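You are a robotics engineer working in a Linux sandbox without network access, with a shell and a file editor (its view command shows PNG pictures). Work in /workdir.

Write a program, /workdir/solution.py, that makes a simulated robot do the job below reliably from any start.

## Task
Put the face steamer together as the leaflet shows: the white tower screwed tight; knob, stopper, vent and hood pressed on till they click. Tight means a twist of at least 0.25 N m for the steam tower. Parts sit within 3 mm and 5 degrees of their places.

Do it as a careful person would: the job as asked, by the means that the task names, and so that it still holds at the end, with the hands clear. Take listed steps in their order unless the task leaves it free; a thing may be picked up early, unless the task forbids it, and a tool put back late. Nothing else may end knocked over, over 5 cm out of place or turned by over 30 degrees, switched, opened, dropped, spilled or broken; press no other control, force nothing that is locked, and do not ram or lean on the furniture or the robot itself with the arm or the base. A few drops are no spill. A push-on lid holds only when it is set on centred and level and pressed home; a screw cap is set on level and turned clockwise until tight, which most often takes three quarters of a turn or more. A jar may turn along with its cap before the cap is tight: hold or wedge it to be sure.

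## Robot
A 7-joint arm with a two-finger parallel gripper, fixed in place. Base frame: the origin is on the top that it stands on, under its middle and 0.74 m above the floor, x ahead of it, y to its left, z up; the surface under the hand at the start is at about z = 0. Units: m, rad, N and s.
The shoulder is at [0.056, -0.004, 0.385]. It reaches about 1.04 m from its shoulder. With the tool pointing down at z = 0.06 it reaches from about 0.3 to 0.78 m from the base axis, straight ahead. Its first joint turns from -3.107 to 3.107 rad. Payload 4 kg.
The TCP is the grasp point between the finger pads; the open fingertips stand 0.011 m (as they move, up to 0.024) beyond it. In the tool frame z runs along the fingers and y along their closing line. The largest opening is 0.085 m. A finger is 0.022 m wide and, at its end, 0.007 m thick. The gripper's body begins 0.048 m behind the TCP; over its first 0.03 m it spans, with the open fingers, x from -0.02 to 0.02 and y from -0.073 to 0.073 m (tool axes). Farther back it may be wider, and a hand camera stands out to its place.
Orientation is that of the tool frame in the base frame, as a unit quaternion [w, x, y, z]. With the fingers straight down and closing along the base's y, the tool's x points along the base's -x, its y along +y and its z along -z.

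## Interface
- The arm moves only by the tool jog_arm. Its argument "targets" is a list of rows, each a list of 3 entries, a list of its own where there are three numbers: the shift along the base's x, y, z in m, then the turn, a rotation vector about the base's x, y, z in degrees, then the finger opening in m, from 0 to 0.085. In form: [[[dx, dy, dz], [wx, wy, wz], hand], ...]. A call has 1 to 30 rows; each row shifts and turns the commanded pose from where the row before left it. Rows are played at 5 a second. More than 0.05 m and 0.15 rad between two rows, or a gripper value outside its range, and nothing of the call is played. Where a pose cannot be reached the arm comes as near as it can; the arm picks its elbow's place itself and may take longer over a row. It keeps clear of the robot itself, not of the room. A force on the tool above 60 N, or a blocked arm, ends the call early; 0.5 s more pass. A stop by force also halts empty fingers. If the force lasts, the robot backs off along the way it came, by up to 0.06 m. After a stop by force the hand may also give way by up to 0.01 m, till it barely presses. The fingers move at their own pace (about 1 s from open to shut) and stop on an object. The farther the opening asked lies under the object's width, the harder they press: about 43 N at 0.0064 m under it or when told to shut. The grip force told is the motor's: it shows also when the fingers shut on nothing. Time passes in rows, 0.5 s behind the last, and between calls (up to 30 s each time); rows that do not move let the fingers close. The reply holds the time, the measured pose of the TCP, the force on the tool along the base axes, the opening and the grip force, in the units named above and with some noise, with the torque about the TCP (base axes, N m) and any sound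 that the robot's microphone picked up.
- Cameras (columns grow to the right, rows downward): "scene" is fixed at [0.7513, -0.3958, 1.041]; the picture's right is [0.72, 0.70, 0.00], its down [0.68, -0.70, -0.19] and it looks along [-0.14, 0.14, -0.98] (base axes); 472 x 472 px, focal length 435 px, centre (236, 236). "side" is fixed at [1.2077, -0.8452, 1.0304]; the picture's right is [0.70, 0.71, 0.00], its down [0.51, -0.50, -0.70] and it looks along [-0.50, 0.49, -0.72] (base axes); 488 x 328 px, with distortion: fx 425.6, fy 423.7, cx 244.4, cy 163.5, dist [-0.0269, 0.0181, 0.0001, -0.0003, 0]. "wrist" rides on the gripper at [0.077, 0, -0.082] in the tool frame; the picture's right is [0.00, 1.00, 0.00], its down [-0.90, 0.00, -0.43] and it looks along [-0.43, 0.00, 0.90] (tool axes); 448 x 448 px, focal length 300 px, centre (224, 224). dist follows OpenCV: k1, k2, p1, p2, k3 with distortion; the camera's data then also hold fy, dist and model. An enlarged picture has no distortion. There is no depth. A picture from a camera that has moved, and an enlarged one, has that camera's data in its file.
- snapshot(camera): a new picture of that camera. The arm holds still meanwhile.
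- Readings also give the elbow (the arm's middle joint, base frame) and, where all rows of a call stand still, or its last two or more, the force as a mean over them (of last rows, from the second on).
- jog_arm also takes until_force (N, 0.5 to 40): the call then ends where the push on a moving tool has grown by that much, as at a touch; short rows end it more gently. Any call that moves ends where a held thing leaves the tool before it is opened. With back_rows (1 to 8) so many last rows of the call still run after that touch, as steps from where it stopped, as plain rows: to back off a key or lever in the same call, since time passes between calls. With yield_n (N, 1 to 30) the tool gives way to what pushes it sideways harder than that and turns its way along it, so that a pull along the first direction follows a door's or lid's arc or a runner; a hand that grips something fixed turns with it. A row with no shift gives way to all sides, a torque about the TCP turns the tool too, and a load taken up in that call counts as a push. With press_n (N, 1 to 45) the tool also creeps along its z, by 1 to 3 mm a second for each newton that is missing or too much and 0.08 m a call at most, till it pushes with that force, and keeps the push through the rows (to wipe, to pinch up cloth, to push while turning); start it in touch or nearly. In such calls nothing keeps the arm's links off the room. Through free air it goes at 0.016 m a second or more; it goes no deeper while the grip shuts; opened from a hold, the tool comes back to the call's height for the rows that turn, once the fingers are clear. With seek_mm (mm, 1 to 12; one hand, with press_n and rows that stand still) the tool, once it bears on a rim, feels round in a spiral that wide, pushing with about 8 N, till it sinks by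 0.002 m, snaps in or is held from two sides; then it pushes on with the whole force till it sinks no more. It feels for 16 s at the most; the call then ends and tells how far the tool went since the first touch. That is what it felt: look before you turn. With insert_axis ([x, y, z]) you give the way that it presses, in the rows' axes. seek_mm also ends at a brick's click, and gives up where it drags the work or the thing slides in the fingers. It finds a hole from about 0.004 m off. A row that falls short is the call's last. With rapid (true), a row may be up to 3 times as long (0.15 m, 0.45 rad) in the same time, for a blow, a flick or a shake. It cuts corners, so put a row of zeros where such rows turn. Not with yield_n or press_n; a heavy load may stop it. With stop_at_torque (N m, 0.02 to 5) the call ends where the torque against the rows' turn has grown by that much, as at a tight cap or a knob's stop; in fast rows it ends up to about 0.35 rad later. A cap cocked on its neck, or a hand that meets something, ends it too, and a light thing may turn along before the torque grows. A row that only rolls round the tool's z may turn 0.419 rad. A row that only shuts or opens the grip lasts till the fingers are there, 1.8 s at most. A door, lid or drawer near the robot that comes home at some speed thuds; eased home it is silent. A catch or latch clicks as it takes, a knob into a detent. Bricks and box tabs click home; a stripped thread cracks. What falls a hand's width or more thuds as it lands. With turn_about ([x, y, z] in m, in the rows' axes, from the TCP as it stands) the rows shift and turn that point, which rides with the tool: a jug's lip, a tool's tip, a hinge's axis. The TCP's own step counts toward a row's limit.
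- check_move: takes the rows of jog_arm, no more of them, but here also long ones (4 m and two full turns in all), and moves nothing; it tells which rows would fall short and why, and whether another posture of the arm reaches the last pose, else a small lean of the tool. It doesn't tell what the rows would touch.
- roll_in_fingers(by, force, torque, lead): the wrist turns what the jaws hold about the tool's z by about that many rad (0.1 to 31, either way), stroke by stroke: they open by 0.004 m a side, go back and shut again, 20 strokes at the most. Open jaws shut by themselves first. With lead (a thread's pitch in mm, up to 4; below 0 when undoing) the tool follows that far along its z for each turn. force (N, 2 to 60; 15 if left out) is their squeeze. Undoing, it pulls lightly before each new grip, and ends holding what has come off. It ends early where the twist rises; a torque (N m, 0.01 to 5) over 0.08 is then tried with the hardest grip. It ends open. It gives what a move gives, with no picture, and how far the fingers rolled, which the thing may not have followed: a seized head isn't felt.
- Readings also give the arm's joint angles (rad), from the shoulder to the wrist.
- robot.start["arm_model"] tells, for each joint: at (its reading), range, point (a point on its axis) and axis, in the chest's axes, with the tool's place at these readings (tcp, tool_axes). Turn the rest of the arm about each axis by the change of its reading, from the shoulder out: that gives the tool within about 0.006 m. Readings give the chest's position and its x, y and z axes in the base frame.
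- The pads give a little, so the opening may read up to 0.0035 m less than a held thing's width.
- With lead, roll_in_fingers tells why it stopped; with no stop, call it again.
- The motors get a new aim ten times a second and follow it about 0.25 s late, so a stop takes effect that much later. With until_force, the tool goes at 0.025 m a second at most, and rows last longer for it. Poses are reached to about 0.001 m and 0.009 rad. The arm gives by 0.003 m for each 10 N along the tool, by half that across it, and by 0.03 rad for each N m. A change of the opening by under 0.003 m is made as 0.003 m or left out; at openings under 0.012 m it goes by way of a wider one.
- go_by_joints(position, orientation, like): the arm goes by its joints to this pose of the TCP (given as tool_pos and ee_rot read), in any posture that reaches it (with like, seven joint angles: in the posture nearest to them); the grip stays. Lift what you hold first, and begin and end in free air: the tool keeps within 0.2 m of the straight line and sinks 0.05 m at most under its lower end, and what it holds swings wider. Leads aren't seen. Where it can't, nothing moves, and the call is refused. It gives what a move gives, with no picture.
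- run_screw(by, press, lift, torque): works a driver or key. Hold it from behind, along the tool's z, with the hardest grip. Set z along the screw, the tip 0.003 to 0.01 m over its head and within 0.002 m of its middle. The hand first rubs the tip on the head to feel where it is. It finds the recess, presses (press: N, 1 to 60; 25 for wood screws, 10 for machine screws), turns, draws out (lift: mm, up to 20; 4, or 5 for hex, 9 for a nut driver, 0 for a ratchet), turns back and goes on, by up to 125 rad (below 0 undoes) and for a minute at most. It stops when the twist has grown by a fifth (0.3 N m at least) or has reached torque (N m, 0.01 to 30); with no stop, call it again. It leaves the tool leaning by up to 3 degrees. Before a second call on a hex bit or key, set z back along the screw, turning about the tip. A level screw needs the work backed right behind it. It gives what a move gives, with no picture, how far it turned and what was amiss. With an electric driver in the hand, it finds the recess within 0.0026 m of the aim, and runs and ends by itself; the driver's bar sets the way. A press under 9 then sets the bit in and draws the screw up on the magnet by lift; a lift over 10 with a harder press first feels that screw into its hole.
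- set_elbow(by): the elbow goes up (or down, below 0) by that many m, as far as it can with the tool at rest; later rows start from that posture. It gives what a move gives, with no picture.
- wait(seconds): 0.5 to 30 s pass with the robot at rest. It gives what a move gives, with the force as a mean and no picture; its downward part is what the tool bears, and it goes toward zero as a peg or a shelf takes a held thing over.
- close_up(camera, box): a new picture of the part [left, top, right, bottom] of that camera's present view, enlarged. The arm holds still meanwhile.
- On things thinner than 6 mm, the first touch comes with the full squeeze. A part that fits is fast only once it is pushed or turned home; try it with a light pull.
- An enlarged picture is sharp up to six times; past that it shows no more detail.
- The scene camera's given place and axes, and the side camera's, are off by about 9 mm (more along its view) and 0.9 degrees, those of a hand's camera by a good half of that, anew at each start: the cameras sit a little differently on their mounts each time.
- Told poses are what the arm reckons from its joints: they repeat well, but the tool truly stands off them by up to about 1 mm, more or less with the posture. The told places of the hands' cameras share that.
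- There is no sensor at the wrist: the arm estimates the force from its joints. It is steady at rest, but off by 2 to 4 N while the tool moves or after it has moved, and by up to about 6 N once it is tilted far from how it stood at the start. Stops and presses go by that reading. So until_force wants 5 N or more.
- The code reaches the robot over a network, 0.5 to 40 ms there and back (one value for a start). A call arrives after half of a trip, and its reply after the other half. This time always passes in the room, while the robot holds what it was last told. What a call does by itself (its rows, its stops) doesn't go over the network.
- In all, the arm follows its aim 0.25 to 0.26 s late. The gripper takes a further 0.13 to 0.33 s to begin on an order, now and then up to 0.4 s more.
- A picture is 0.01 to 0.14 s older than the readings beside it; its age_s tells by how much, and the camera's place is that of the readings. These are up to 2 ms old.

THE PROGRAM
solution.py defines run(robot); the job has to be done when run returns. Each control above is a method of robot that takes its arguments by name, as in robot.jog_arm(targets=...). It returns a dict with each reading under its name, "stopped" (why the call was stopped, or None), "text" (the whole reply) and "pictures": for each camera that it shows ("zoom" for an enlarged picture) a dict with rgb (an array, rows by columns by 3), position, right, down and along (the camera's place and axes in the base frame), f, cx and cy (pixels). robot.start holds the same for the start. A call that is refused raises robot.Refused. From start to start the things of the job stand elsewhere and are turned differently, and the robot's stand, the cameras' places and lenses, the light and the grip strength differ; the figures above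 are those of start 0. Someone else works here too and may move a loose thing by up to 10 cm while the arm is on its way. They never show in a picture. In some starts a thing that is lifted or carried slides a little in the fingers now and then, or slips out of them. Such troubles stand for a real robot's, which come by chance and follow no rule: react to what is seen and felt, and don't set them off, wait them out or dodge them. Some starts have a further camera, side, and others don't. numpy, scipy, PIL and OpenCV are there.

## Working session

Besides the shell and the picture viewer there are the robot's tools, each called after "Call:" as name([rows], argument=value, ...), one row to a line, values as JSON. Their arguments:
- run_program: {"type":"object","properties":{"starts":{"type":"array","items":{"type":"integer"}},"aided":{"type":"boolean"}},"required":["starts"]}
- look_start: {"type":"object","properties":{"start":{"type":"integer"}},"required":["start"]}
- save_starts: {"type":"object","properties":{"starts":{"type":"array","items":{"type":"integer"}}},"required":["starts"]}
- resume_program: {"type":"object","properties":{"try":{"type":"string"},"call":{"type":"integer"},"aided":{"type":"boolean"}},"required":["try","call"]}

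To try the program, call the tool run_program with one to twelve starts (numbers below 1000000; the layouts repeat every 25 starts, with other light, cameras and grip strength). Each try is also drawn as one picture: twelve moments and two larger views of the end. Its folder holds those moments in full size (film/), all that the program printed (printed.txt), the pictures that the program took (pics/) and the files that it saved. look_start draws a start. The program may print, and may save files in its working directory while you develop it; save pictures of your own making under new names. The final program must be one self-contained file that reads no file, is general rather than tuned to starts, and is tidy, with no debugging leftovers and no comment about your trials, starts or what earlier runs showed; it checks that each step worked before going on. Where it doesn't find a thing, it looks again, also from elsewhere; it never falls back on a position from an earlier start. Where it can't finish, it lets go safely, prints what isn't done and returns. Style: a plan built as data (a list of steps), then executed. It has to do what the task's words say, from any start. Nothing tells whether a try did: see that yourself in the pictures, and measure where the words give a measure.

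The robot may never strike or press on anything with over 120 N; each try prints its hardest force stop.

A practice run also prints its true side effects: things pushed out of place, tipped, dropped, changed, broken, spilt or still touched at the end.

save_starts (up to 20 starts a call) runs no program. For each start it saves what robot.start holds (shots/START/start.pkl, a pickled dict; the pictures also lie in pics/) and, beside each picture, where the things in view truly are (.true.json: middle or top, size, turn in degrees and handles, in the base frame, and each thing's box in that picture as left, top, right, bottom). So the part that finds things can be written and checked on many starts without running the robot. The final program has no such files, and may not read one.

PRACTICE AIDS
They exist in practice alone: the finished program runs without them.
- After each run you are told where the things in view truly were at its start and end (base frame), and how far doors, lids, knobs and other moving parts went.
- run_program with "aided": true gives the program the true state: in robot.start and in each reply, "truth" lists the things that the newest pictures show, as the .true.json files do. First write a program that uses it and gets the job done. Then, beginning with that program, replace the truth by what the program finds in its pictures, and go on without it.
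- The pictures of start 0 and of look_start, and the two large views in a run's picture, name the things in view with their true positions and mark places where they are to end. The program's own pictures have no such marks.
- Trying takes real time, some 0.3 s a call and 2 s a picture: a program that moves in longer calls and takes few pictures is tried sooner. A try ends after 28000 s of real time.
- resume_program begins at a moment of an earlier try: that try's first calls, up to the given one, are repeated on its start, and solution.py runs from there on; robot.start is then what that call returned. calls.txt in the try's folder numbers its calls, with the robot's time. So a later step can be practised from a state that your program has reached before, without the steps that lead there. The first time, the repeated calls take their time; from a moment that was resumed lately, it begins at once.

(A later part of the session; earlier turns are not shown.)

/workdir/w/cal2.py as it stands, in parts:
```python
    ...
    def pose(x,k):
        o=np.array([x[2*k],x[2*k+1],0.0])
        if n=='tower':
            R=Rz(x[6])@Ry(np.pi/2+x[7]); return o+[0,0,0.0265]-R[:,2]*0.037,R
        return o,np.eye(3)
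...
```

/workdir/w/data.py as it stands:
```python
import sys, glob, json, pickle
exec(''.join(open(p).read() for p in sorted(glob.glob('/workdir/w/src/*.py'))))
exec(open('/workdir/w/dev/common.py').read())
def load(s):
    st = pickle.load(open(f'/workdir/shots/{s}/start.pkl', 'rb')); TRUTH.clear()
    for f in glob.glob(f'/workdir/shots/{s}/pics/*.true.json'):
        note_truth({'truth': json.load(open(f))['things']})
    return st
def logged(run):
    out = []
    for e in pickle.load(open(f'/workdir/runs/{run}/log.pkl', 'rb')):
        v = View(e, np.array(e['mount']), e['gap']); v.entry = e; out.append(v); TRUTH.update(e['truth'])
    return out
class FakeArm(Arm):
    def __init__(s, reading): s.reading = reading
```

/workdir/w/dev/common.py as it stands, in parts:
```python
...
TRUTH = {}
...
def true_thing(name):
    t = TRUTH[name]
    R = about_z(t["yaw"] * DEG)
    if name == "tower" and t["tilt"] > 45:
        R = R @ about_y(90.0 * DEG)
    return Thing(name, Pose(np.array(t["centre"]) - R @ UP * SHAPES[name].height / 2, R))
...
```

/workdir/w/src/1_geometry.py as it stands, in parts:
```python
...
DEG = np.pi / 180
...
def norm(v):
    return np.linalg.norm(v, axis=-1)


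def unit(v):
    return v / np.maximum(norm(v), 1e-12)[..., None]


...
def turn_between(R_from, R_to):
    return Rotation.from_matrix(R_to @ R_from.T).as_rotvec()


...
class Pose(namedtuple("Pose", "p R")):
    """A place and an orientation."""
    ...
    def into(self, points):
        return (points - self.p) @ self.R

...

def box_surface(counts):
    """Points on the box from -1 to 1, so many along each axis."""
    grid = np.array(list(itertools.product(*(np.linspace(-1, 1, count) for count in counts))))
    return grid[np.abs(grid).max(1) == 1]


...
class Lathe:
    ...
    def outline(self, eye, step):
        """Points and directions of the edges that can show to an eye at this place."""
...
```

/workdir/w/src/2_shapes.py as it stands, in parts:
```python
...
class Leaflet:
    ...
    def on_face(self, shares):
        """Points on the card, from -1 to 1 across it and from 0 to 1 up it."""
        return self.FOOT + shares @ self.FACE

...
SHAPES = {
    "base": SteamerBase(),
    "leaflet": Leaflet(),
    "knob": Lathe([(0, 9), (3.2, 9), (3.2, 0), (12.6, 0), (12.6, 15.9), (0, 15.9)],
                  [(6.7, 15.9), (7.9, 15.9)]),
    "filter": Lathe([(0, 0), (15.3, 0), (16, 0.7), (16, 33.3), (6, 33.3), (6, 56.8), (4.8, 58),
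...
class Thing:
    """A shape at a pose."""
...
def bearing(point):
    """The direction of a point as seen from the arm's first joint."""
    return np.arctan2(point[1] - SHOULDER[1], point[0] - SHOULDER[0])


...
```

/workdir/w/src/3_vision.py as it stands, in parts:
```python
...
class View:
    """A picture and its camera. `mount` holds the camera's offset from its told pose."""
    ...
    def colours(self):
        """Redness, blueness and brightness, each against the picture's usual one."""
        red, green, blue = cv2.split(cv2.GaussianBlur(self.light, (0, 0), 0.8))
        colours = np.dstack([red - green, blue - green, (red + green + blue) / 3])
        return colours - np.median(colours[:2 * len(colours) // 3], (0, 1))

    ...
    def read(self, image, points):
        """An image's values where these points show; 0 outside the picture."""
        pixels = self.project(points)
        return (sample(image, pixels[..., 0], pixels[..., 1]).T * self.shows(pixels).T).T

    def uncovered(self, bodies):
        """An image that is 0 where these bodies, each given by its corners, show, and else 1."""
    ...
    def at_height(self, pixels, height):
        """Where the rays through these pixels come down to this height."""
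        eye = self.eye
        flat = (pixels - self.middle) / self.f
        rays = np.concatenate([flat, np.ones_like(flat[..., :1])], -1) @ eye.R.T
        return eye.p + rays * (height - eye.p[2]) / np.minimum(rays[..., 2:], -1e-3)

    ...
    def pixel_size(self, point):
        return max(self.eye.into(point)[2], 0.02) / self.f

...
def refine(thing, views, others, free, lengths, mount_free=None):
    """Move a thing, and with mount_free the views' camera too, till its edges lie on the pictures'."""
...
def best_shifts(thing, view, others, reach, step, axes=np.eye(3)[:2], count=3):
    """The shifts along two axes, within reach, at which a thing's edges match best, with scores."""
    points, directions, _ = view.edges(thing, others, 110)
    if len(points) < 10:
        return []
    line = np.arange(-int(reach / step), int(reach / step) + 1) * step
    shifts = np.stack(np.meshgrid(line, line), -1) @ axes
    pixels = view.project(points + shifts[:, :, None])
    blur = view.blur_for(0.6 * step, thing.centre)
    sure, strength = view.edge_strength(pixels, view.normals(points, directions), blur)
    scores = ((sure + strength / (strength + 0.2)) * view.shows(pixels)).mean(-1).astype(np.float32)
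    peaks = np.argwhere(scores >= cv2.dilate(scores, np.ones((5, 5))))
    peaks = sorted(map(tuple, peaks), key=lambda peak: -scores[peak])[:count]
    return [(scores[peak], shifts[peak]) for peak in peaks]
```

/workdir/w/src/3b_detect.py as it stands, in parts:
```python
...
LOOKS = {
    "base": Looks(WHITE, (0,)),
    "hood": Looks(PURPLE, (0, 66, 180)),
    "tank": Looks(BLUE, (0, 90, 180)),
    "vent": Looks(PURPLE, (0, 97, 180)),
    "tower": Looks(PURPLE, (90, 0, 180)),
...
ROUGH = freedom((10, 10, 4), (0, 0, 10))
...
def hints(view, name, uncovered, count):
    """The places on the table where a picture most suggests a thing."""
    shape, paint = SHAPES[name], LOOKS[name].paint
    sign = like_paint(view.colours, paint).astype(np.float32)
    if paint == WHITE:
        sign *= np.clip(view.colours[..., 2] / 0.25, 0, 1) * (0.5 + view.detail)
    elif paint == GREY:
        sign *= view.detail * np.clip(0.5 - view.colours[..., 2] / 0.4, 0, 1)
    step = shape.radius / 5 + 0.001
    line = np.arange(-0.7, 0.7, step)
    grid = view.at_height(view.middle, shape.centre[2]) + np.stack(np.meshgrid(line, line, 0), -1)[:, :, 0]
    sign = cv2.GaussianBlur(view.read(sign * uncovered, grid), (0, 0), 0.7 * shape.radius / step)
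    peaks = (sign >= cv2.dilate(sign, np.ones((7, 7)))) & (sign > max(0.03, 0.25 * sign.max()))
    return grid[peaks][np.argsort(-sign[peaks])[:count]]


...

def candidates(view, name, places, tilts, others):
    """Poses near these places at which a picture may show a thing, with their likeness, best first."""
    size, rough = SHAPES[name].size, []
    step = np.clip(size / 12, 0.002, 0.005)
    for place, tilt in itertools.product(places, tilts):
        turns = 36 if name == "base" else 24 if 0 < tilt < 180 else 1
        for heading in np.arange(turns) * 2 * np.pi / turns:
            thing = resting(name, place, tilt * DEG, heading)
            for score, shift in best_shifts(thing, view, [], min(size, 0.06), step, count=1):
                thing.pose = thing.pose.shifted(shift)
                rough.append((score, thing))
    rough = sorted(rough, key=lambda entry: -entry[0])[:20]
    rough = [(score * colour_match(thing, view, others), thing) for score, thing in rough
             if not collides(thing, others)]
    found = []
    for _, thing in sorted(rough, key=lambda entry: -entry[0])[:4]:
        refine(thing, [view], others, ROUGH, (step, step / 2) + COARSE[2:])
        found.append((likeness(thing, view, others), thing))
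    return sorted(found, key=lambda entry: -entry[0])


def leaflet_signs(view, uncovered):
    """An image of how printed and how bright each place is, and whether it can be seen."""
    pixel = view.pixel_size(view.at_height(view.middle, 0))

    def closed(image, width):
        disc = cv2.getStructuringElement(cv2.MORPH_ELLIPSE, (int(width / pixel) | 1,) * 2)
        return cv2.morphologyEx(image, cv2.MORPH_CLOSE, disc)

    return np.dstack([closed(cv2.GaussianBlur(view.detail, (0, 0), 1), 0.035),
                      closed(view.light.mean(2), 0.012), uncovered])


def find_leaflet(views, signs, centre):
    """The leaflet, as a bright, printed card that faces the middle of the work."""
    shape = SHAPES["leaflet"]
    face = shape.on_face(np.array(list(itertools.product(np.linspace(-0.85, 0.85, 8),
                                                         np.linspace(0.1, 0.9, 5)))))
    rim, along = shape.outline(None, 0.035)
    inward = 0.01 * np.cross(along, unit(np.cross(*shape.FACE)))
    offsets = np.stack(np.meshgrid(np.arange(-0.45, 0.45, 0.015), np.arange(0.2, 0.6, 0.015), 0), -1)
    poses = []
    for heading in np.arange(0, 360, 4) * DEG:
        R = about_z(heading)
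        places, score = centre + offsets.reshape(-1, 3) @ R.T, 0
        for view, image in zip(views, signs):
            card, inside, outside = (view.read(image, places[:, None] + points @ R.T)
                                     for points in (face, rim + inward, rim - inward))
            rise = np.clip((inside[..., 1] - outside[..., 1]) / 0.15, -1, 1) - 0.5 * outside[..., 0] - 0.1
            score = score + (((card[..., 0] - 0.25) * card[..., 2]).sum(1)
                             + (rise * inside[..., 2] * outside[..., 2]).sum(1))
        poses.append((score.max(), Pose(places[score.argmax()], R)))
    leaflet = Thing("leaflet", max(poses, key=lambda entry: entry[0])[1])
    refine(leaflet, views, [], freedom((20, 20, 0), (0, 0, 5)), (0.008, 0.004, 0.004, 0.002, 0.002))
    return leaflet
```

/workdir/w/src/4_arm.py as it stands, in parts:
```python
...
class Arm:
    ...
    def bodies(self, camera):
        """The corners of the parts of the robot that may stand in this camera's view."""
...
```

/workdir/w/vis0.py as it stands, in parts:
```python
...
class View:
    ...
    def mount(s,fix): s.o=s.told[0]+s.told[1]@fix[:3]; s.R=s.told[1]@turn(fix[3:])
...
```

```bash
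        self.arm.shift(UP * min(rise, 0.04), 0.015)

    # ----- fitting

    def come_over(self, step, reach):
        """Bring the hand high over a seat, and see that the base is still there."""
        base = self.find("base")
        self.travel(self.above_all(reach.tool.shifted(UP * reach.rise)))
        self.scan()
        if "base" in self.lost or self.things["base"] is not base:
            raise Setback("the base has been moved")

    def sight_seat(self, step):
        """Fit the base's pose from close by, round a seat."""
        base = self.things["base"]
        top = np.r_[step.seat[:2], base.shape.top_at(step.seat)]
        before = base.pose.out(top)
        view, others = self.look(before, max(0.055, 1.5 * SHAPES[step.part].radius)), self.present("base")
        refine(base, [view], others, freedom((5, 5, 0), (0, 0, 1)), COARSE[1:] + FINE)
        if edge_match(base, view, others)[0] < 0.35 or norm(base.pose.out(top) - before) > 0.006:
            self.lost.add("base")
            raise Setback("the base is no longer where it was")

    def tool_over(self, step, reach, grasp, height):
        """The tool's pose, facing as in the reach, with the part over its seat at this height (mm)."""
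        tool = self.seated(step, height).pose.times(grasp.tool)
        heading = turn_between(tool.R, reach.tool.R)[2]
        for _ in range(3):
            heading += turn_between(about_z(heading) @ tool.R, reach.tool.R)[2]
        return tool.turned(UP * heading, self.seated(step, height).pose.p)

    def foot_height(self):
        return self.carried().pose.p[2] / MM

    def insert(self, step):
        """Set the part in the hand on its seat, and let go of it."""
        arm, base = self.arm, SHAPES["base"]
        reach = self.way_in(step, self.present_grasp())
        self.come_over(step, reach)
        self.check_hold()
        if not self.way_in(step, self.present_grasp()):
            raise Setback("it has slid too far in the fingers")
        top = base.top_at(step.seat) / MM
        arm.lower(self.tool_over(step, reach, self.present_grasp(), top + 12))
        self.sight_seat(step)
        over = self.tool_over(step, reach, self.present_grasp(), top + 4)
        arm.lower(over)
        arm.trim(over)
        arm.clicked = False
        for force in (6, 14, np.clip(0.5 * arm.grip_force, 14, 26)):
            if self.foot_height() > step.let_go + 1.5:
                arm.feel(UP * (step.let_go - 3 - self.foot_height()) * MM, force)
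        if self.foot_height() > step.let_go + 2:
            arm.press(12, 2, seek_mm=3)
            arm.press(2, 4)
        self.check_hold()
        if self.foot_height() > step.let_go + 2.5:
            raise Setback("it does not go onto its seat")
        height = max(self.foot_height(), step.home)
        self.note_fitted(step, height)
        self.let_go(0.03)

    def note_fitted(self, step, height):
        self.things.pop(step.part, None)
        SHAPES["base"].fittings[step.part] = (np.r_[step.seat[:2], height * MM], SHAPES[step.part])

    def rest(self, step):
        """A part that only rests on its seat needs nothing more."""

    def click(self, step):
        self.push(step)
        if not self.arm.clicked:
            raise Setback("it did not click")

    def push(self, step):
        """Press on a part from above, harder and harder, till it clicks or is home."""
        arm, gap = self.arm, step.gap * MM
        reach = self.best_reach([self.seated(step, step.home)], pushes(gap, step.bear * MM), placing=True)
        if reach is None:
            raise Setback("there is no way to press on it")
        arm.move(blend(arm.aim, self.above_all(arm.aim), 0.02))
        arm.grip = gap
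        self.come_over(step, reach)
        self.sight_seat(step)
        self.see_on_seat(step)
        top = SHAPES["base"].top_at(step.seat) / MM - step.bear
        over = self.tool_over(step, reach, reach.grasp, top + 6)
        arm.lower(over)
        arm.trim(over)

        def height():
            return arm.tool.times(reach.grasp.tool.inverse()).p[2] / MM

        arm.feel(UP * (step.home - 5 - height()) * MM, 6)
        for force in (15, 25, 35, 45):
            for _ in range(6):
                before = height()
                arm.press(force, 6, yield_n=3)
                if before - height() < 1.5:
                    break
            if height() < step.home + 1.5 and (arm.clicked or step.finish == "push"):
                break
        else:
            arm.follow(blend(arm.aim, arm.aim.shifted(-UP * 0.003), 0.001) + [arm.aim.shifted(-UP * 0.003)] * 2)
        arm.press(2, 5)
        reached = height()
        self.note_fitted(step, max(reached, step.home))
        arm.shift(UP * 0.03, 0.015)
        if reached > step.home + 2:
            raise Setback(f"it stands {reached - step.home:.0f} mm too high")

    def stroke(self, step):
        """Tool poses along a clockwise stroke with the fingers round the tower."""
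        tower, hold, strokes = self.seated(step, step.home + 3), HOLDS[step.part], []
        angles = np.arange(0, -2 * np.pi, -2 * np.pi / 64)
        for lean in FITTING_LEANS:
            grasp = next(grasps(step.part, [lean], fitting=True))
            tools = [spun(tower.pose, angle).times(grasp.tool) for angle in angles]
            costs = np.array([strain(tool) if min(self.room(tool.shifted(UP * lift), hold.width + hold.play, over=tower)
                                                  for lift in (0, 0.04)) > 0.003 else np.inf for tool in tools])
            for first, count in itertools.product(range(64), (25, 18, 12, 8, 5)):
                arc = np.arange(first, first + count) % 64
                strokes.append((costs[arc].max() + 25 / count, grasp, [tools[index] for index in arc]))
            cost, grasp, tools = min(strokes, key=lambda entry: entry[0])
            if cost < 2:
                break
        if cost == np.inf:
            raise Setback("there is no room to turn it")
        return Reach(cost, tower, grasp, tools[0], 0.04), tools

    def screw(self, step):
        """Turn the tower clockwise, stroke by stroke and pressing down on it, till it is tight."""
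        arm, hold = self.arm, HOLDS[step.part]
        reach, tools = self.stroke(step)
        arm.grip = hold.width + hold.play
        self.come_over(step, reach)
        self.sight_seat(step)
        self.see_on_seat(step)
        turned, tight = 0.0, False
        while not tight and turned < 8 * np.pi:
            start = self.tool_over(step, reach, reach.grasp, step.home + 3)
            shift = start.p - tools[0].p
            arm.lower(start)
            arm.trim(start, 0.001)
            arm.set_grip(hold.width - hold.squeeze)
            if not arm.holding:
                raise Setback("the fingers did not close on it")
            try:
                tight = self.twist([tool.shifted(shift) for tool in tools[1:]])
            finally:
                arm.press(2, 4)
                arm.set_grip(hold.width + hold.play)
            done = [tool.shifted(shift) for tool in tools[:1 + np.argmin([norm(turn_between(arm.tool.R, tool.R)) for tool in tools])]]
            turned += max(len(done), 3) * 2 * np.pi / 64
            if not tight:
                arm.move(done[::-1])
                arm.raise_elbow()
                self.sight_seat(step)
        arm.shift(UP * 0.04, 0.015)
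        if not tight:
            raise Setback("it does not get tight")
        self.note_fitted(step, step.home)

    def twist(self, tools):
        """One stroke through these poses; returns whether it ended with the tower tight."""
        arm = self.arm
        force = float(np.clip(0.4 * arm.grip_force, 12, 22))
        down = dict(press_n=force, insert_axis=[0, 0, -1])
        axis = self.seated(PLAN[3], 0).pose.p
        bias = []
        for _ in range(3):
            arm.press(force, 2)
            bias.append(arm.reading["wrist_torque"][2])
        offset = arm.aim.p - tools[0].p
        if not arm.follow([tool.shifted(offset) for tool in tools], stop_at_torque=0.35, **down):
            return False
        firm = 0
        for _ in range(14):
            arm.follow([arm.aim.turned(-UP * 0.025, axis)] * 3, **down)
            firm = firm + 1 if arm.reading["wrist_torque"][2] - np.mean(bias) > TIGHT else 0
            if firm == 2:
                return True
        return False

    # ----- checking

    def see_on_seat(self, step):
        """Look at a fitted part; returns its height (mm) and tilt. If it isn't there, it is lost."""
        base, fittings = self.things["base"], SHAPES["base"].fittings
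        place, _ = fittings.pop(step.part)
        part = Thing(step.part, Pose(base.pose.out(place), np.eye(3)))
        view, others = self.look(part.centre, 1.4 * part.shape.size), self.present()
        refine(part, [view], others, freedom((0.5, 0.5, 3), (2, 2, 0)), COARSE + FINE)
        if edge_match(part, view, others)[0] < 0.35 or part.tilt > 10 * DEG:
            self.things[step.part] = part
            self.lost.add(step.part)
            raise Setback("it is not on its seat")
        self.note_fitted(step, place[2] / MM)
        return part.pose.p[2] / MM, part.tilt

    def check(self, step):
        self.arm.move(blend(self.arm.aim, self.above_all(self.arm.aim), 0.02))
        self.sight_seat(step)
        height, tilt = self.see_on_seat(step)
        self.note_fitted(step, step.home)
        print(f"{step.part}: in place")


def run(robot):
    SHAPES["base"] = SteamerBase()
    job, steps = Job(Arm(robot)), list(PLAN)
    try:
        job.look_round()
        while steps:
            job.assemble(steps[0])
            steps.pop(0)
    except Setback as setback:
        print(f"Stopped: {setback}. Not fitted: {', '.join(step.part for step in steps)}.")
        with contextlib.suppress(Setback):
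            if job.held:
                job.put_down()
    job.back_off()
E
sed -i 's/^import heapq/import contextlib\nimport heapq/' w/src/1_geometry.py
cat > w/dev/watch.py <<'E'

import traceback
def err(thing):
    T = TRUTH.get(thing.name)
    if not T: return 'no truth'
    return f"err{np.round((thing.centre - (UP*0 + T['centre']))[:2 if thing.name in ('base','leaflet') else 3] * 1000).astype(int)} tilt{thing.tilt / DEG:.0f}/{T['tilt']}"
def wrapm(cls, name, after=None, before=None):
    f = getattr(cls, name)
    def g(self, *a, **k):
        if before: before(self, *a, **k)
        r = f(self, *a, **k)
        if after: after(self, r, *a, **k)
        return r
    setattr(cls, name, g)
LAST = {}
_em = edge_match
def edge_match(thing, view, others, length=0.0005):
    r = _em(thing, view, others, length); LAST[thing.name] = np.round(r, 2); LAST['view'] = view; LAST['others'] = others; return r
def say(job, *a):
    with open('say.txt', 'a') as fh: print(f"[{job.arm.robot.n}]", *a, file=fh)
def shot(job, tag, *things):
    save_overlay(f"{job.arm.robot.n:04d}_{tag}", LAST['view'], things, LAST['others'])
def a_confirm(job, r, thing, *a):
    say(job, 'confirm', thing.name, r, LAST[thing.name], err(thing)); shot(job, 'confirm_' + thing.name, thing)
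wrapm(Survey, 'confirm', a_confirm)
def a_track(job, r, name, view):
    if not r and LAST[name][1] > 0.15: say(job, 'track fails', name, LAST[name], err(job.things[name]))
wrapm(Survey, 'track', a_track)
wrapm(Survey, 'place_leaflet', lambda job, r, s: say(job, 'leaflet', err(job.things['leaflet']), np.round(job.arm.mounts['scene'][:3] * 1000), (np.round(turn_between(true_thing('leaflet').pose.R, job.things['leaflet'].pose.R)[2] / DEG, 1) if 'leaflet' in TRUTH else '')))
wrapm(Survey, 'calibrate', lambda job, r: say(job, 'mount', np.round(job.arm.mounts['wrist'] * 1000, 1), LAST['base'], err(job.things['base'])))
wrapm(Survey, 'vantage', lambda job, r, t, *a: say(job, 'visit', np.round(t, 2), r is not None, sorted(job.lost)))
wrapm(Survey, 'look_round', lambda job, r: say(job, 'surveyed', job.arm.reading['time_s'], 'cpu', round(time.process_time()), [(n, err(t)) for n, t in job.things.items()]))
def a_sight(job, r, part):
    say(job, 'sight', part.name, LAST[part.name], err(part), 'gap', job.arm.gap, job.arm.grip_force); shot(job, 'sight_' + part.name, part)
wrapm(Job, 'sight', a_sight)
wrapm(Job, 'pick', before=lambda job, r: say(job, 'PICK', r.part.name, f'cost {r.cost:.2f} lean {np.arccos(-r.grasp.tool.R[2,2])/DEG:.0f} tool {np.arccos(-r.tool.R[2,2])/DEG:.0f}', np.round(r.tool.p, 3), np.round(r.grasp.tool.p * 1000, 1), round(r.grasp.opened, 4)))
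def b_hold(job): job._h = job.in_hand
def a_hold(job, r):
    d = job.in_hand.p - job._h.p; p = job.held
    say(job, 'hold', p.name, _em(p, LAST['view'], LAST['others']), 'slid', np.round(d * 1000, 1), np.round(turn_between(job._h.R, job.in_hand.R) / DEG, 1), err(p), f'foot {job.foot_height():.1f}', TRUTH[p.name]['foot_top_z'], job.arm.gap, job.arm.grip_force); shot(job, 'hold_' + p.name, p)
wrapm(Job, 'check_hold', a_hold, b_hold)
def a_seat(job, r, step):
    say(job, 'seat', LAST['base'], err(job.things['base'])); shot(job, 'seat_' + step.part, job.things['base'])
wrapm(Job, 'sight_seat', a_seat)
def a_on(job, r, step):
    T = TRUTH[step.part]; say(job, 'on seat', step.part, LAST[step.part], f'z {r[0]:.1f} tilt {r[1]/DEG:.1f} true', T['foot_top_z'], T['tilt'])
wrapm(Job, 'see_on_seat', a_on)
wrapm(Job, 'put_down', lambda job, r: say(job, 'put down', np.round(job.arm.tool.p, 3)))
wrapm(Job, 'twist', lambda job, r, t: say(job, 'twist', len(t), r, job.arm.reading['wrist_torque'], np.round(job.arm.tool.p[2] * 1000, 1)))
wrapm(Job, 'back_off', before=lambda job: say(job, 'BACK OFF', sys.exc_info()[1]))
wrapm(Job, 'assemble', lambda job, r, s: say(job, 'DONE', s.part, job.arm.reading['time_s'], 'cpu', round(time.process_time())))
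import sys
_run = run
def run(robot):
    try:
        _run(Spy(robot))
    except Exception:
        print(traceback.format_exc()[-900:])
    finally:
        pickle.dump(LOG, open('log.pkl', 'wb'))
E
cat > w/dev/only_survey.py <<'E'

PLAN[:] = []
E
python3 w/build.py w/dev/common.py w/dev/watch.py w/dev/only_survey.py && python3 -c "import solution" && wc -l solution.py
```

```text
1815 solution.py
```

Call:
run_program(starts=[0,2,8,10], aided=true)

```text
start 0: the program ran to its end; ended at 86 s after 67 calls; force stops 0; side effects: none; picture: runs/029_start0/film.png
truly, at the start (base frame, m): steamer base middle [0.459, -0.248, 0.036], turned -93.0 degrees; scale filter middle [0.521, -0.061, 0.029], turned -86.0 degrees; teal boiler seal middle [0.357, -0.085, 0.004], turned 75.0 degrees; aroma cup middle [0.128, -0.27, 0.015], turned -83.0 degrees; lemon scent wick middle [0.354, 0.02, 0.018], turned -33.0 degrees; blue water tank middle [0.337, -0.189, 0.046], turned 38.0 degrees; timer knob middle [0.737, -0.232, 0.008], turned 176.0 degrees; steam tower middle [0.412, -0.426, 0.027], turned -6.0 degrees; purple steam vent middle [0.844, -0.302, 0.018], turned -68.0 degrees; steam hood middle [0.641, -0.093, 0.033], turned -24.0 degrees; tank stopper middle [0.647, -0.296, 0.01], turned -42.0 degrees
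truly, at the end (base frame, m): steamer base middle [0.459, -0.248, 0.036], turned -93.0 degrees; scale filter middle [0.521, -0.061, 0.029], turned -86.0 degrees; teal boiler seal middle [0.357, -0.085, 0.004], turned 75.0 degrees; aroma cup middle [0.128, -0.27, 0.015], turned -83.0 degrees; lemon scent wick middle [0.354, 0.02, 0.018], turned -33.0 degrees; blue water tank middle [0.337, -0.189, 0.046], turned 38.0 degrees; timer knob middle [0.737, -0.232, 0.008], turned 176.0 degrees; steam tower middle [0.412, -0.426, 0.027], turned -6.0 degrees; purple steam vent middle [0.844, -0.302, 0.018], turned -68.0 degrees; steam hood middle [0.641, -0.093, 0.033], turned -24.0 degrees; tank stopper middle [0.647, -0.296, 0.01], turned -42.0 degrees

start 2: the program ran to its end; ended at 84 s after 59 calls; force stops 0; side effects: none; picture: runs/029_start2/film.png
truly, at the start (base frame, m): steamer base middle [0.405, 0.196, 0.036], turned -144.0 degrees; scale filter middle [0.418, 0.002, 0.029], turned -6.0 degrees; teal boiler seal middle [0.602, 0.093, 0.004], turned -56.0 degrees; aroma cup middle [0.583, -0.025, 0.015], turned -108.0 degrees; lemon scent wick middle [0.511, -0.061, 0.018], turned 111.0 degrees; blue water tank middle [0.696, 0.509, 0.046], turned 2.0 degrees; timer knob middle [0.526, 0.135, 0.008], turned -154.0 degrees; steam tower middle [0.334, -0.1, 0.027], turned 47.0 degrees; purple steam vent middle [0.731, 0.372, 0.018], turned 131.0 degrees; steam hood middle [0.575, 0.362, 0.033], turned 40.0 degrees; tank stopper middle [0.698, 0.292, 0.01], turned -159.0 degrees; steamer leaflet middle [0.353, 0.504, 0.133], turned 46.0 degrees
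truly, at the end (base frame, m): steamer base middle [0.405, 0.196, 0.036], turned -144.0 degrees; scale filter middle [0.418, 0.002, 0.029], turned -6.0 degrees; teal boiler seal middle [0.602, 0.093, 0.004], turned -56.0 degrees; aroma cup middle [0.583, -0.025, 0.015], turned -108.0 degrees; lemon scent wick middle [0.511, -0.061, 0.018], turned 111.0 degrees; blue water tank middle [0.696, 0.509, 0.046], turned 2.0 degrees; timer knob middle [0.526, 0.135, 0.008], turned -154.0 degrees; steam tower middle [0.334, -0.1, 0.027], turned 47.0 degrees; purple steam vent middle [0.731, 0.372, 0.018], turned 131.0 degrees; steam hood middle [0.575, 0.362, 0.033], turned 40.0 degrees; tank stopper middle [0.698, 0.292, 0.01], turned -159.0 degrees; fineness ring middle [0.146, -0.238, 0.006], turned 45.0 degrees; flanged bush middle [0.111, -0.316, 0.009], turned 45.0 degrees; mill crank middle [0.048, -0.216, 0.012], turned 45.0 degrees; red spindle cap middle [0.023, -0.136, 0.008], turned 45.0 degrees; thumb nut middle [0.061, -0.373, 0.007], turned 45.0 degrees

start 8: the program ran to its end; ended at 101 s after 78 calls; force stops 0; side effects: none; picture: runs/029_start8/film.png
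truly, at the start (base frame, m): steamer base middle [0.532, 0.111, 0.036], turned -135.0 degrees; scale filter middle [0.756, 0.123, 0.029], turned 51.0 degrees; teal boiler seal middle [0.594, 0.431, 0.004], turned 135.0 degrees; aroma cup middle [0.589, 0.309, 0.015], turned 42.0 degrees; lemon scent wick middle [0.675, 0.121, 0.018], turned -15.0 degrees; blue water tank middle [0.345, -0.03, 0.046], turned -35.0 degrees; timer knob middle [0.297, 0.067, 0.008], turned 9.0 degrees; steam tower middle [0.667, 0.229, 0.027], turned -103.0 degrees; purple steam vent middle [0.582, -0.001, 0.018], turned -63.0 degrees; steam hood middle [0.401, 0.267, 0.033], turned 41.0 degrees; tank stopper middle [0.322, -0.176, 0.01], turned 154.0 degrees; steamer leaflet middle [0.576, -0.251, 0.133], turned -131.0 degrees
truly, at the end (base frame, m): steamer base middle [0.532, 0.111, 0.036], turned -135.0 degrees; scale filter middle [0.756, 0.123, 0.029], turned 51.0 degrees; teal boiler seal middle [0.594, 0.431, 0.004], turned 135.0 degrees; aroma cup middle [0.589, 0.309, 0.015], turned 42.0 degrees; lemon scent wick middle [0.675, 0.121, 0.018], turned -15.0 degrees; blue water tank middle [0.345, -0.03, 0.046], turned -35.0 degrees; timer knob middle [0.297, 0.067, 0.008], turned 9.0 degrees; steam tower middle [0.667, 0.229, 0.027], turned -103.0 degrees; purple steam vent middle [0.582, -0.001, 0.018], turned -63.0 degrees; steam hood middle [0.401, 0.267, 0.033], turned 41.0 degrees; tank stopper middle [0.322, -0.176, 0.01], turned 154.0 degrees; steamer leaflet middle [0.576, -0.251, 0.133], turned -131.0 degrees

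start 10: the program ran to its end; ended at 110 s after 71 calls; force stops 0; side effects: none; picture: runs/029_start10/film.png
truly, at the start (base frame, m): steamer base middle [0.329, -0.062, 0.036], turned 74.0 degrees; scale filter middle [0.265, -0.387, 0.029], turned 7.0 degrees; teal boiler seal middle [0.263, -0.287, 0.004], turned 131.0 degrees; aroma cup middle [0.417, -0.212, 0.015], turned 42.0 degrees; lemon scent wick middle [0.453, -0.279, 0.018], turned 127.0 degrees; blue water tank middle [0.64, -0.178, 0.046], turned 79.0 degrees; timer knob middle [0.488, -0.085, 0.008], turned -55.0 degrees; steam tower middle [0.487, -0.4, 0.027], turned -41.0 degrees; purple steam vent middle [0.586, -0.389, 0.018], turned -167.0 degrees; steam hood middle [0.645, -0.061, 0.033], turned -82.0 degrees; tank stopper middle [0.807, -0.257, 0.01], turned -34.0 degrees; steamer leaflet middle [0.645, 0.112, 0.133], turned 0.0 degrees
truly, at the end (base frame, m): steamer base middle [0.329, -0.062, 0.036], turned 74.0 degrees; scale filter middle [0.265, -0.387, 0.029], turned 7.0 degrees; teal boiler seal middle [0.263, -0.287, 0.004], turned 131.0 degrees; aroma cup middle [0.417, -0.212, 0.015], turned 42.0 degrees; lemon scent wick middle [0.453, -0.279, 0.018], turned 127.0 degrees; blue water tank middle [0.64, -0.178, 0.046], turned 79.0 degrees; timer knob middle [0.488, -0.085, 0.008], turned -55.0 degrees; steam tower middle [0.487, -0.4, 0.027], turned -41.0 degrees; purple steam vent middle [0.586, -0.389, 0.018], turned -167.0 degrees; steam hood middle [0.645, -0.061, 0.033], turned -82.0 degrees; tank stopper middle [0.807, -0.257, 0.01], turned -34.0 degrees
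```

```bash
cd /workdir; for s in 0 2 8 10; do echo == $s; cut -c1-420 runs/029_start$s/say.txt; cat runs/029_start$s/printed.txt; done
```

```text
== 0
[5] confirm base False [0.49 0.5 ] err[-3  9] tilt0/0
[6] confirm base True [0.69 0.45] err[-3  5] tilt0/0
[15] leaflet err[-7  5] tilt0/0 [ 4. -8.  2.] 0.0
[33] mount [ -2.1  -0.3  11.3   9.7 -11.   -2.9] [0.75 1.  ] err[0 1] tilt0/0
[34] visit [ 0.63 -0.07  0.03] True ['cup', 'filter', 'hood', 'knob', 'seal', 'stopper', 'tank', 'tower', 'vent', 'wick']
[38] confirm hood True [0.51 1.  ] err[-1  1 -5] tilt0/0
[39] confirm tank False [0.67 0.28] err[-5  0  1] tilt0/0
[40] confirm seal True [0.88 1.  ] err[-3  2 -2] tilt0/0
[41] confirm wick True [0.86 1.  ] err[1 1 1] tilt0/0
[42] confirm knob True [0.82 1.  ] err[ 0  1 -1] tilt0/0
[43] confirm filter True [0.77 1.  ] err[-3  2 -3] tilt0/0
[44] confirm stopper False [0.3 1. ] err[-196  324   -3] tilt0/0
[45] confirm stopper False [0.28 1.  ] err[ 23 322  -1] tilt0/0
[46] visit [ 0.35 -0.19  0.05] True ['cup', 'stopper', 'tank', 'tower', 'vent']
[49] confirm tank True [0.65 1.  ] err[2 0 1] tilt0/0
[50] confirm cup False [0.32 0.71] err[328 286  -2] tilt0/0
[51] confirm cup False [0.44 0.95] err[236 174  -2] tilt0/0
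[52] confirm stopper False [0.17 0.85] err[-734  110   -1] tilt0/0
[53] confirm stopper False [0.35 0.79] err[-196  320   -1] tilt0/0
[54] visit [ 0.84 -0.3   0.02] True ['cup', 'stopper', 'tower', 'vent']
[58] confirm vent True [0.75 1.  ] err[1 1 2] tilt0/0
[59] confirm cup False [0.28 0.89] err[523 -25  -4] tilt0/0
[60] confirm stopper True [0.74 0.97] err[-1  1 -4] tilt0/0
[61] visit [ 0.37 -0.42  0.04] True ['cup', 'tower']
[65] confirm tower True [0.69 1.  ] err[1 0 1] tilt90/91
[66] confirm cup True [0.75 1.  ] err[-8  8 -7] tilt0/0
[66] leaflet err[-2 -6] tilt0/0 [ 4. -0.  0.] 4.0
[66] surveyed 76.9 cpu 25 [('base', 'err[1 1] tilt0/0'), ('leaflet', 'err[-2 -6] tilt0/0'), ('hood', 'err[-1  1 -5] tilt0/0'), ('seal', 'err[-1  2 -2] tilt0/0'), ('wick', 'err[1 1 1] tilt0/0'), ('knob', 'err[ 1  1 -1] tilt0/0'), ('filter', 'err[ 2  4 -3] tilt0/0'), ('tank', 'err[1 0 1] tilt0/0'), ('vent', 'err[1 1 2] tilt0/0'), ('stopper', 'err[-1  1 -4] tilt0/0'), ('tower', 'err[1 0 1] tilt90/91'), ('cup', 'err[-8  
[66] BACK OFF None
== 2
[8] confirm base True [0.72 0.78] err[-5  2] tilt0/0
[14] leaflet err[ 25 -92] tilt0/0 [15.  9. -3.] -18.0
[28] mount [ 3.9  4.7 -6.6  6.4  3.3 -1.1] [0.8 1. ] err[ 0 -1] tilt0/0
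[29] visit [0.59 0.35 0.03] True ['cup', 'filter', 'hood', 'knob', 'seal', 'stopper', 'tank', 'tower', 'vent', 'wick']
[33] confirm hood True [0.57 1.  ] err[-3 -1 -6] tilt0/0
[34] confirm tank False [0.79 0.35] err[0 0 0] tilt0/0
[35] confirm vent True [0.69 1.  ] err[ 0 -1  1] tilt0/0
[36] confirm seal True [0.86 0.51] err[-2 -2 -2] tilt0/0
[37] confirm cup False [0.32 1.  ] err[114 318  -5] tilt0/0
[38] confirm stopper True [0.69 1.  ] err[-1 -2 -3] tilt0/0
[39] visit [ 0.58 -0.02  0.05] True ['cup', 'filter', 'knob', 'tank', 'tower', 'wick']
[43] confirm wick True [0.89 1.  ] err[-3  0 -3] tilt0/0
[44] confirm knob True [0.83 0.77] err[-1  1 -2] tilt0/0
[45] confirm filter True [0.83 1.  ] err[-4  1 -2] tilt0/0
[46] confirm cup True [0.75 1.  ] err[-3  0 -5] tilt0/0
[46] visit [0.17 0.72 0.05] False ['tank', 'tower']
[46] visit [0.27 0.74 0.05] False ['tank', 'tower']
[46] visit [0.42 0.   0.05] True ['tank', 'tower']
[49] visit [0.69 0.49 0.05] True ['tank', 'tower']
[53] confirm tank True [0.68 1.  ] err[0 0 1] tilt0/0
[54] visit [ 0.32 -0.12  0.04] True ['tower']
[58] confirm tower True [0.89 1.  ] err[-2  1 -2] tilt90/91
[58] leaflet err[ 2 16] tilt0/0 [18.  9. -3.] -2.0
[58] surveyed 75.3 cpu 25 [('base', 'err[ 0 -1] tilt0/0'), ('leaflet', 'err[ 2 16] tilt0/0'), ('hood', 'err[-3 -1 -6] tilt0/0'), ('vent', 'err[-1 -1  1] tilt0/0'), ('seal', 'err[ 0  0 -2] tilt0/0'), ('stopper', 'err[-1 -2 -3] tilt0/0'), ('wick', 'err[ 0  1 -3] tilt0/0'), ('knob', 'err[ 0  0 -2] tilt0/0'), ('filter', 'err[-1  2 -2] tilt0/0'), ('cup', 'err[ 0 -1 -5] tilt0/0'), ('tank', 'err[0 0 1] tilt0/0'), ('tower', 
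[58] BACK OFF None
== 8
[5] confirm base True [0.79 1.  ] err[2 3] tilt0/0
[13] leaflet err[ 3 -9] tilt0/0 [17. 24. -8.] -1.0
[31] mount [ 3.1 -0.7 -9.   0.4 -6.4 -8.7] [0.8 1. ] err[0 0] tilt0/0
[32] visit [0.4  0.27 0.03] True ['cup', 'filter', 'hood', 'knob', 'seal', 'stopper', 'tank', 'tower', 'vent', 'wick']
[36] confirm hood True [0.58 1.  ] err[-2 -3 -6] tilt0/0
[37] confirm tower False [0.39 0.55] err[-492  119    0] tilt90/91
[38] confirm knob True [0.79 1.  ] err[0 0 0] tilt0/0
[39] confirm filter False [0.39 0.96] err[-171  184   -1] tilt0/0
[40] confirm cup True [0.82 0.79] err[ 1 -1 -5] tilt0/0
[41] confirm stopper False [0.42 0.58] err[-29 237 -10] tilt0/0
[42] confirm stopper False [0.23 0.65] err[-143  534    0] tilt0/0
[43] visit [0.59 0.44 0.05] True ['filter', 'seal', 'stopper', 'tank', 'tower', 'vent', 'wick']
[46] confirm tower True [0.74 0.89] err[-1 -3 -3] tilt90/91
[47] confirm seal True [0.73 1.  ] err[-1  0 -3] tilt0/0
[48] confirm filter False [0.65 0.33] err[-167  184   -1] tilt0/0
[49] confirm stopper False [0.32 1.  ] err[277 604   3] tilt0/0
[50] confirm stopper False [0.23 0.79] err[159 829  -1] tilt0/0
[50] visit [-0.12  0.48  0.05] True ['filter', 'stopper', 'tank', 'vent', 'wick']
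[54] confirm filter False [0.25 1.  ] err[-907  221   -2] tilt0/0
[55] confirm filter False [0.16 1.  ] err[-911  268   -4] tilt0/0
[56] confirm stopper False [0.28 1.  ] err[-607  564    0] tilt0/0
[57] confirm stopper False [0.32 1.  ] err[-585  601   -7] tilt0/0
[57] visit [-0.08  0.21  0.05] True ['filter', 'stopper', 'tank', 'vent', 'wick']
[61] confirm stopper False [0.28 1.  ] err[-385  354    4] tilt0/0
[62] confirm stopper False [0.23 0.83] err[-635  385    1] tilt0/0
[62] visit [0.76 0.14 0.05] True ['filter', 'stopper', 'tank', 'vent', 'wick']
[68] confirm vent True [0.54 0.77] err[ 0  0 -1] tilt0/0
[69] confirm wick True [0.9 1. ] err[0 0 0] tilt0/0
[70] confirm filter True [0.79 1.  ] err[ 0  0 -3] tilt0/0
[71] confirm stopper False [0.19 0.43] err[344 375   1] tilt0/0
[72] visit [ 0.35 -0.01  0.05] True ['stopper', 'tank']
[76] confirm tank True [0.73 1.  ] err[-1 -1 -1] tilt0/0
[77] confirm stopper True [0.74 1.  ] err[0 0 2] tilt0/0
[77] leaflet err[ 3 -9] tilt0/0 [20. 18. -6.] -1.0
[77] surveyed 92.5 cpu 26 [('base', 'err[0 0] tilt0/0'), ('leaflet', 'err[ 3 -9] tilt0/0'), ('hood', 'err[-2 -3 -6] tilt0/0'), ('knob', 'err[ 0 -1  0] tilt0/0'), ('cup', 'err[-1 -2 -5] tilt0/0'), ('tower', 'err[-2  0 -3] tilt90/91'), ('seal', 'err[-1  0 -3] tilt0/0'), ('vent', 'err[ 0  0 -1] tilt0/0'), ('wick', 'err[0 0 0] tilt0/0'), ('filter', 'err[ 0  0 -3] tilt0/0'), ('tank', 'err[-1 -1 -1] tilt0/0'), ('stopper', 
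[77] BACK OFF None
== 10
[9] confirm base False [0.36 0.63] err[155 171] tilt0/0
[12] leaflet err[-1  1] tilt0/0 [0. 0. 0.] 0.0
[13] visit [ 0.03 -0.48  0.03] True ['base', 'cup', 'filter', 'hood', 'knob', 'seal', 'stopper', 'tank', 'tower', 'vent', 'wick']
[16] visit [ 0.55 -0.87  0.03] True ['base', 'cup', 'filter', 'hood', 'knob', 'seal', 'stopper', 'tank', 'tower', 'vent', 'wick']
[19] visit [0.23 0.31 0.03] False ['base', 'cup', 'filter', 'hood', 'knob', 'seal', 'stopper', 'tank', 'tower', 'vent', 'wick']
[19] visit [ 0.55 -0.19  0.03] True ['base', 'cup', 'filter', 'hood', 'knob', 'seal', 'stopper', 'tank', 'tower', 'vent', 'wick']
[23] visit [ 0.35 -0.21  0.  ] True ['base', 'cup', 'filter', 'hood', 'knob', 'seal', 'stopper', 'tank', 'tower', 'vent', 'wick']
[26] confirm base True [0.84 0.57] err[-3  0] tilt0/0
[26] leaflet err[-1  1] tilt0/0 [ 3. -6.  2.] 0.0
[39] mount [-3.1  0.3 -2.7  3.3  6.6 -0.4] [0.82 1.  ] err[1 1] tilt0/0
[40] visit [ 0.64 -0.05  0.03] True ['cup', 'filter', 'hood', 'knob', 'seal', 'stopper', 'tank', 'tower', 'vent', 'wick']
[44] confirm hood True [0.63 1.  ] err[-1  1 -6] tilt0/0
[45] confirm tank True [0.7 1. ] err[ 0  0 -2] tilt0/0
[46] confirm knob True [0.75 1.  ] err[ 1 -1  0] tilt0/0
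[47] visit [ 0.59 -0.39  0.02] True ['cup', 'filter', 'seal', 'stopper', 'tower', 'vent', 'wick']
[51] confirm vent True [0.71 1.  ] err[0 0 1] tilt0/0
[52] confirm tower True [0.73 1.  ] err[0 0 0] tilt90/91
[53] confirm wick True [0.9 1. ] err[-1  0  1] tilt0/0
[54] confirm filter False [0.4  0.77] err[153 176  -1] tilt0/0
[55] confirm filter False [0.27 0.66] err[241 -35  -1] tilt0/0
[56] confirm cup True [0.84 0.94] err[-5  3 -3] tilt0/0
[57] confirm stopper False [0.37 0.56] err[-298 -160    0] tilt0/0
[58] visit [-0.25 -0.23  0.  ] True ['filter', 'seal', 'stopper']
[63] confirm filter False [0.31 1.  ] err[-410  199   -1] tilt0/0
[64] confirm stopper True [0.53 1.  ] err[-1025   -49   -13] tilt0/0
[65] visit [ 0.27 -0.29  0.  ] True ['filter', 'seal']
[69] confirm seal True [0.81 1.  ] err[-1  1 -3] tilt0/0
[70] confirm filter True [0.8 1. ] err[ 0  0 -1] tilt0/0
[70] leaflet err[-1  1] tilt0/0 [ 1. -4.  1.] 0.0
[70] surveyed 100.8 cpu 36 [('leaflet', 'err[-1  1] tilt0/0'), ('base', 'err[1 1] tilt0/0'), ('hood', 'err[-1  1 -6] tilt0/0'), ('tank', 'err[ 0  0 -2] tilt0/0'), ('knob', 'err[ 1 -1  0] tilt0/0'), ('vent', 'err[0 0 1] tilt0/0'), ('tower', 'err[0 0 0] tilt90/91'), ('wick', 'err[0 1 1] tilt0/0'), ('cup', 'err[-1  3 -3] tilt0/0'), ('stopper', 'err[-1025   -49   -13] tilt0/0'), ('seal', 'err[-1  1 -3] tilt0/0'), ('filte
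[70] BACK OFF None
```

```bash
cd /workdir; python3 - <<'E'
p='w/src/3b_detect.py'; s=open(p).read()
a=s.index('def leaflet_signs')
s=s[:a]+'''def leaflet_signs(view, uncovered):
    """An image of how printed and how white each place is, and whether it can be seen."""
    pixel = view.pixel_size(view.at_height(view.middle, 0))

    def closed(image, width):
        disc = cv2.getStructuringElement(cv2.MORPH_ELLIPSE, (int(width / pixel) | 1,) * 2)
        return cv2.morphologyEx(image, cv2.MORPH_CLOSE, disc)

    white = view.colours[..., 2] - KS * norm(view.colours[..., :2])
    paper = np.clip((closed(white, 0.035) - P0) / P1, 0, 1)
    printed = closed(cv2.GaussianBlur(view.detail, (0, 0), 1), 0.035)
    return np.dstack([printed * paper, closed(white, 0.012), uncovered]).astype(np.float32)


def best_leaflet(views, signs, origin, headings, offsets, margin):
    """Of these headings, and offsets in the leaflet's axes, the pose that looks most like the card."""
    shape, poses = SHAPES["leaflet"], []
    face = shape.on_face(np.array(list(itertools.product(np.linspace(-0.85, 0.85, 8),
                                                         np.linspace(0.1, 0.9, 5)))))
    rim, along = shape.outline(None, 0.035)
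    inward = margin * np.cross(along, unit(np.cross(*shape.FACE)))
    for R in map(about_z, headings):
        places, score = origin + offsets @ R.T, 0
        for view, image in zip(views, signs):
            card, inside, outside = (view.read(image, places[:, None] + points @ R.T)
                                     for points in (face, rim + inward, rim - inward))
            rise = np.clip((inside[..., 1] - outside[..., 1]) / 0.15, -1, 1) - WO * outside[..., 0] - 0.1
            score = score + (((card[..., 0] - WI) * card[..., 2]).sum(1)
                             + (rise * inside[..., 2] * outside[..., 2]).sum(1))
        poses.append((score.max(), Pose(places[score.argmax()], R)))
    POSES.append(poses)
    return max(poses, key=lambda entry: entry[0])[1]


def find_leaflet(views, signs, middle):
    """The leaflet: a white, printed card that faces the middle of the work."""
    rough = best_leaflet(views, signs, middle, np.arange(0, 360, 4) * DEG,
                         level_grid(0.45, 0.21, 0.015).reshape(-1, 3) + [0, 0.4, 0], 0.01)
    headings = np.arctan2(rough.R[1, 0], rough.R[0, 0]) + np.arange(-6, 7) * DEG
    return Thing("leaflet", best_leaflet(views, signs, rough.p, headings,
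                                         level_grid(0.024, 0.024, 0.003).reshape(-1, 3), 0.005))
KS, P0, P1, WO, WI = 1, -0.1, 0.15, 0.5, 0.2
POSES = []
'''
s=s.replace('''    line = np.arange(-0.7, 0.7, step)
    grid = view.at_height(view.middle, shape.centre[2]) + np.stack(np.meshgrid(line, line, 0), -1)[:, :, 0]
''','''    grid = view.at_height(view.middle, shape.centre[2]) + level_grid(0.7, 0.7, step)
''')
s=s.replace('def candidates(view, name, places, tilts, others):','def candidates(view, name, places, tilts, others, free):').replace('refine(thing, [view], others, ROUGH, (step','refine(thing, [view], others, free, (step')
open(p,'w').write(s)
p='w/src/1_geometry.py'; s=open(p).read()
s=s.replace('''def box_surface(''','''def level_grid(half_x, half_y, step):
    """Rows of points at z = 0 round the origin."""
    x, y = np.meshgrid(*(np.arange(-round(half / step), round(half / step) + 1) * step
                         for half in (half_x, half_y)))
    return np.stack([x, y, 0 * x], -1)


def box_surface(''')
open(p,'w').write(s)
p='w/src/3_vision.py'; s=open(p).read()
s=s.replace('''    line = np.arange(-int(reach / step), int(reach / step) + 1) * step
    shifts = np.stack(np.meshgrid(line, line), -1) @ axes
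''','''    shifts = level_grid(reach, reach, step)[..., :2] @ axes
''')
open(p,'w').write(s)
E
cat > w/t.py <<'E'
exec(open('/workdir/w/data.py').read())
import time
KS,P0,P1,WO,WI=map(float,sys.argv[1:])
line=''
for s in (0, 2, 3, 6, 8, 10, 12, 16, 17, 18):
    TRUTH.clear(); vs = logged(f'028_start{s}'); t0 = time.time()
    base=true_thing('base'); vs[5].mount=vs[0].mount
    sh=best_shifts(base,vs[0],[],0.045,0.003,count=1)[0][1]; vs[0].mount[:3]-=sh@vs[0].told.R
    centre = vs[0].at_height(vs[0].middle, 0)
    maps = [leaflet_signs(v, v.uncovered([base.skin]+FakeArm(v.entry['reading']).bodies('wrist' if v.gap else 'scene'))) for v in vs]
    POSES.clear(); L = find_leaflet(vs, maps, centre)
    res=sorted(POSES[0],key=lambda r:-r[0])
    rival = next(r[0] for r in res if norm(turn_between(r[1].R, L.pose.R)) > 0.25)
    T = true_thing('leaflet').pose
    line+=f"{s}: {res[0][0]:.0f}/{rival:.0f} {(T.into(L.pose.p)[:2] * 1000).round().astype(int)} {turn_between(T.R, L.pose.R)[2] / DEG:.0f} | "
print(sys.argv[1:],line)
E
(python3 w/t.py 1 -0.1 0.15 0.5 0.2 & python3 w/t.py 1 0 0.15 0.5 0.1; wait)
cat > w/t4.py <<'E'
exec(open('/workdir/w/data.py').read())
D=[]
for s in range(20):
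    st=load(s); v=View(st['pictures']['scene'],np.zeros(6)); m=v.at_height(v.middle,0)
    d={n:round(float(norm((TRUTH[n]['centre']-m)[:2])),2) for n in LOOKS if n in TRUTH}
    b=[bearing(TRUTH[n]['centre'])/DEG for n in LOOKS if n in TRUTH]
    print(s,len(d),max(d.values()),d.get('base'),round(min(b)),round(max(b)),round(bearing(m)/DEG),'| clutter',sorted(round(float(norm((t['centre']-m)[:2])),2) for n,t in TRUTH.items() if n not in SHAPES)[:3])
E
python3 w/t4.py
```

```text
['1', '0', '0.15', '0.5', '0.1'] 0: 109/62 [-4 -2] 1 | 2: 42/29 [4 2] 0 | 3: 73/44 [-1  2] -1 | 6: 110/57 [ 9 10] -2 | 8: 62/40 [3 7] 0 | 10: 77/46 [-4  0] 0 | 12: 78/47 [3 0] -2 | 16: 51/38 [12 12] -2 | 17: 90/50 [-11   7] 0 | 18: 70/44 [3 4] -1 | 
['1', '-0.1', '0.15', '0.5', '0.2'] 0: 101/53 [-4 -2] 1 | 2: 37/24 [4 2] 0 | 3: 75/44 [-1  2] -1 | 6: 97/49 [ 9 10] -2 | 8: 59/37 [0 7] 0 | 10: 85/53 [-4  0] 0 | 12: 70/41 [3 0] -2 | 16: 45/33 [15  9] -0 | 17: 83/42 [-11   7] 0 | 18: 64/39 [3 4] -1 | 
0 11 0.48 0.15 -76 4 -24 | clutter []
1 11 0.3 0.09 -58 -2 -31 | clutter []
2 11 0.45 0.22 -20 39 24 | clutter []
3 11 0.37 0.13 -100 -56 -75 | clutter []
4 11 0.41 0.03 -107 -5 -31 | clutter []
5 11 0.44 0.29 9 70 13 | clutter []
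6 11 0.43 0.18 -69 -12 -33 | clutter []
7 11 0.48 0.01 3 51 15 | clutter []
8 11 0.36 0.14 -34 39 24 | clutter []
9 11 0.39 0.18 13 66 27 | clutter []
10 11 0.36 0.19 -62 -6 -28 | clutter []
11 11 0.41 0.09 -2 50 22 | clutter []
12 11 0.39 0.04 -7 46 21 | clutter []
13 11 0.43 0.2 -75 -7 -34 | clutter []
14 11 0.33 0.13 -68 -15 -31 | clutter []
15 11 0.32 0.14 -70 -8 -35 | clutter []
16 11 0.43 0.14 -77 -7 -34 | clutter []
17 11 0.29 0.24 -1 42 18 | clutter [0.65]
18 11 0.31 0.09 -104 -58 -78 | clutter []
19 11 0.47 0.21 -39 51 -35 | clutter []
```

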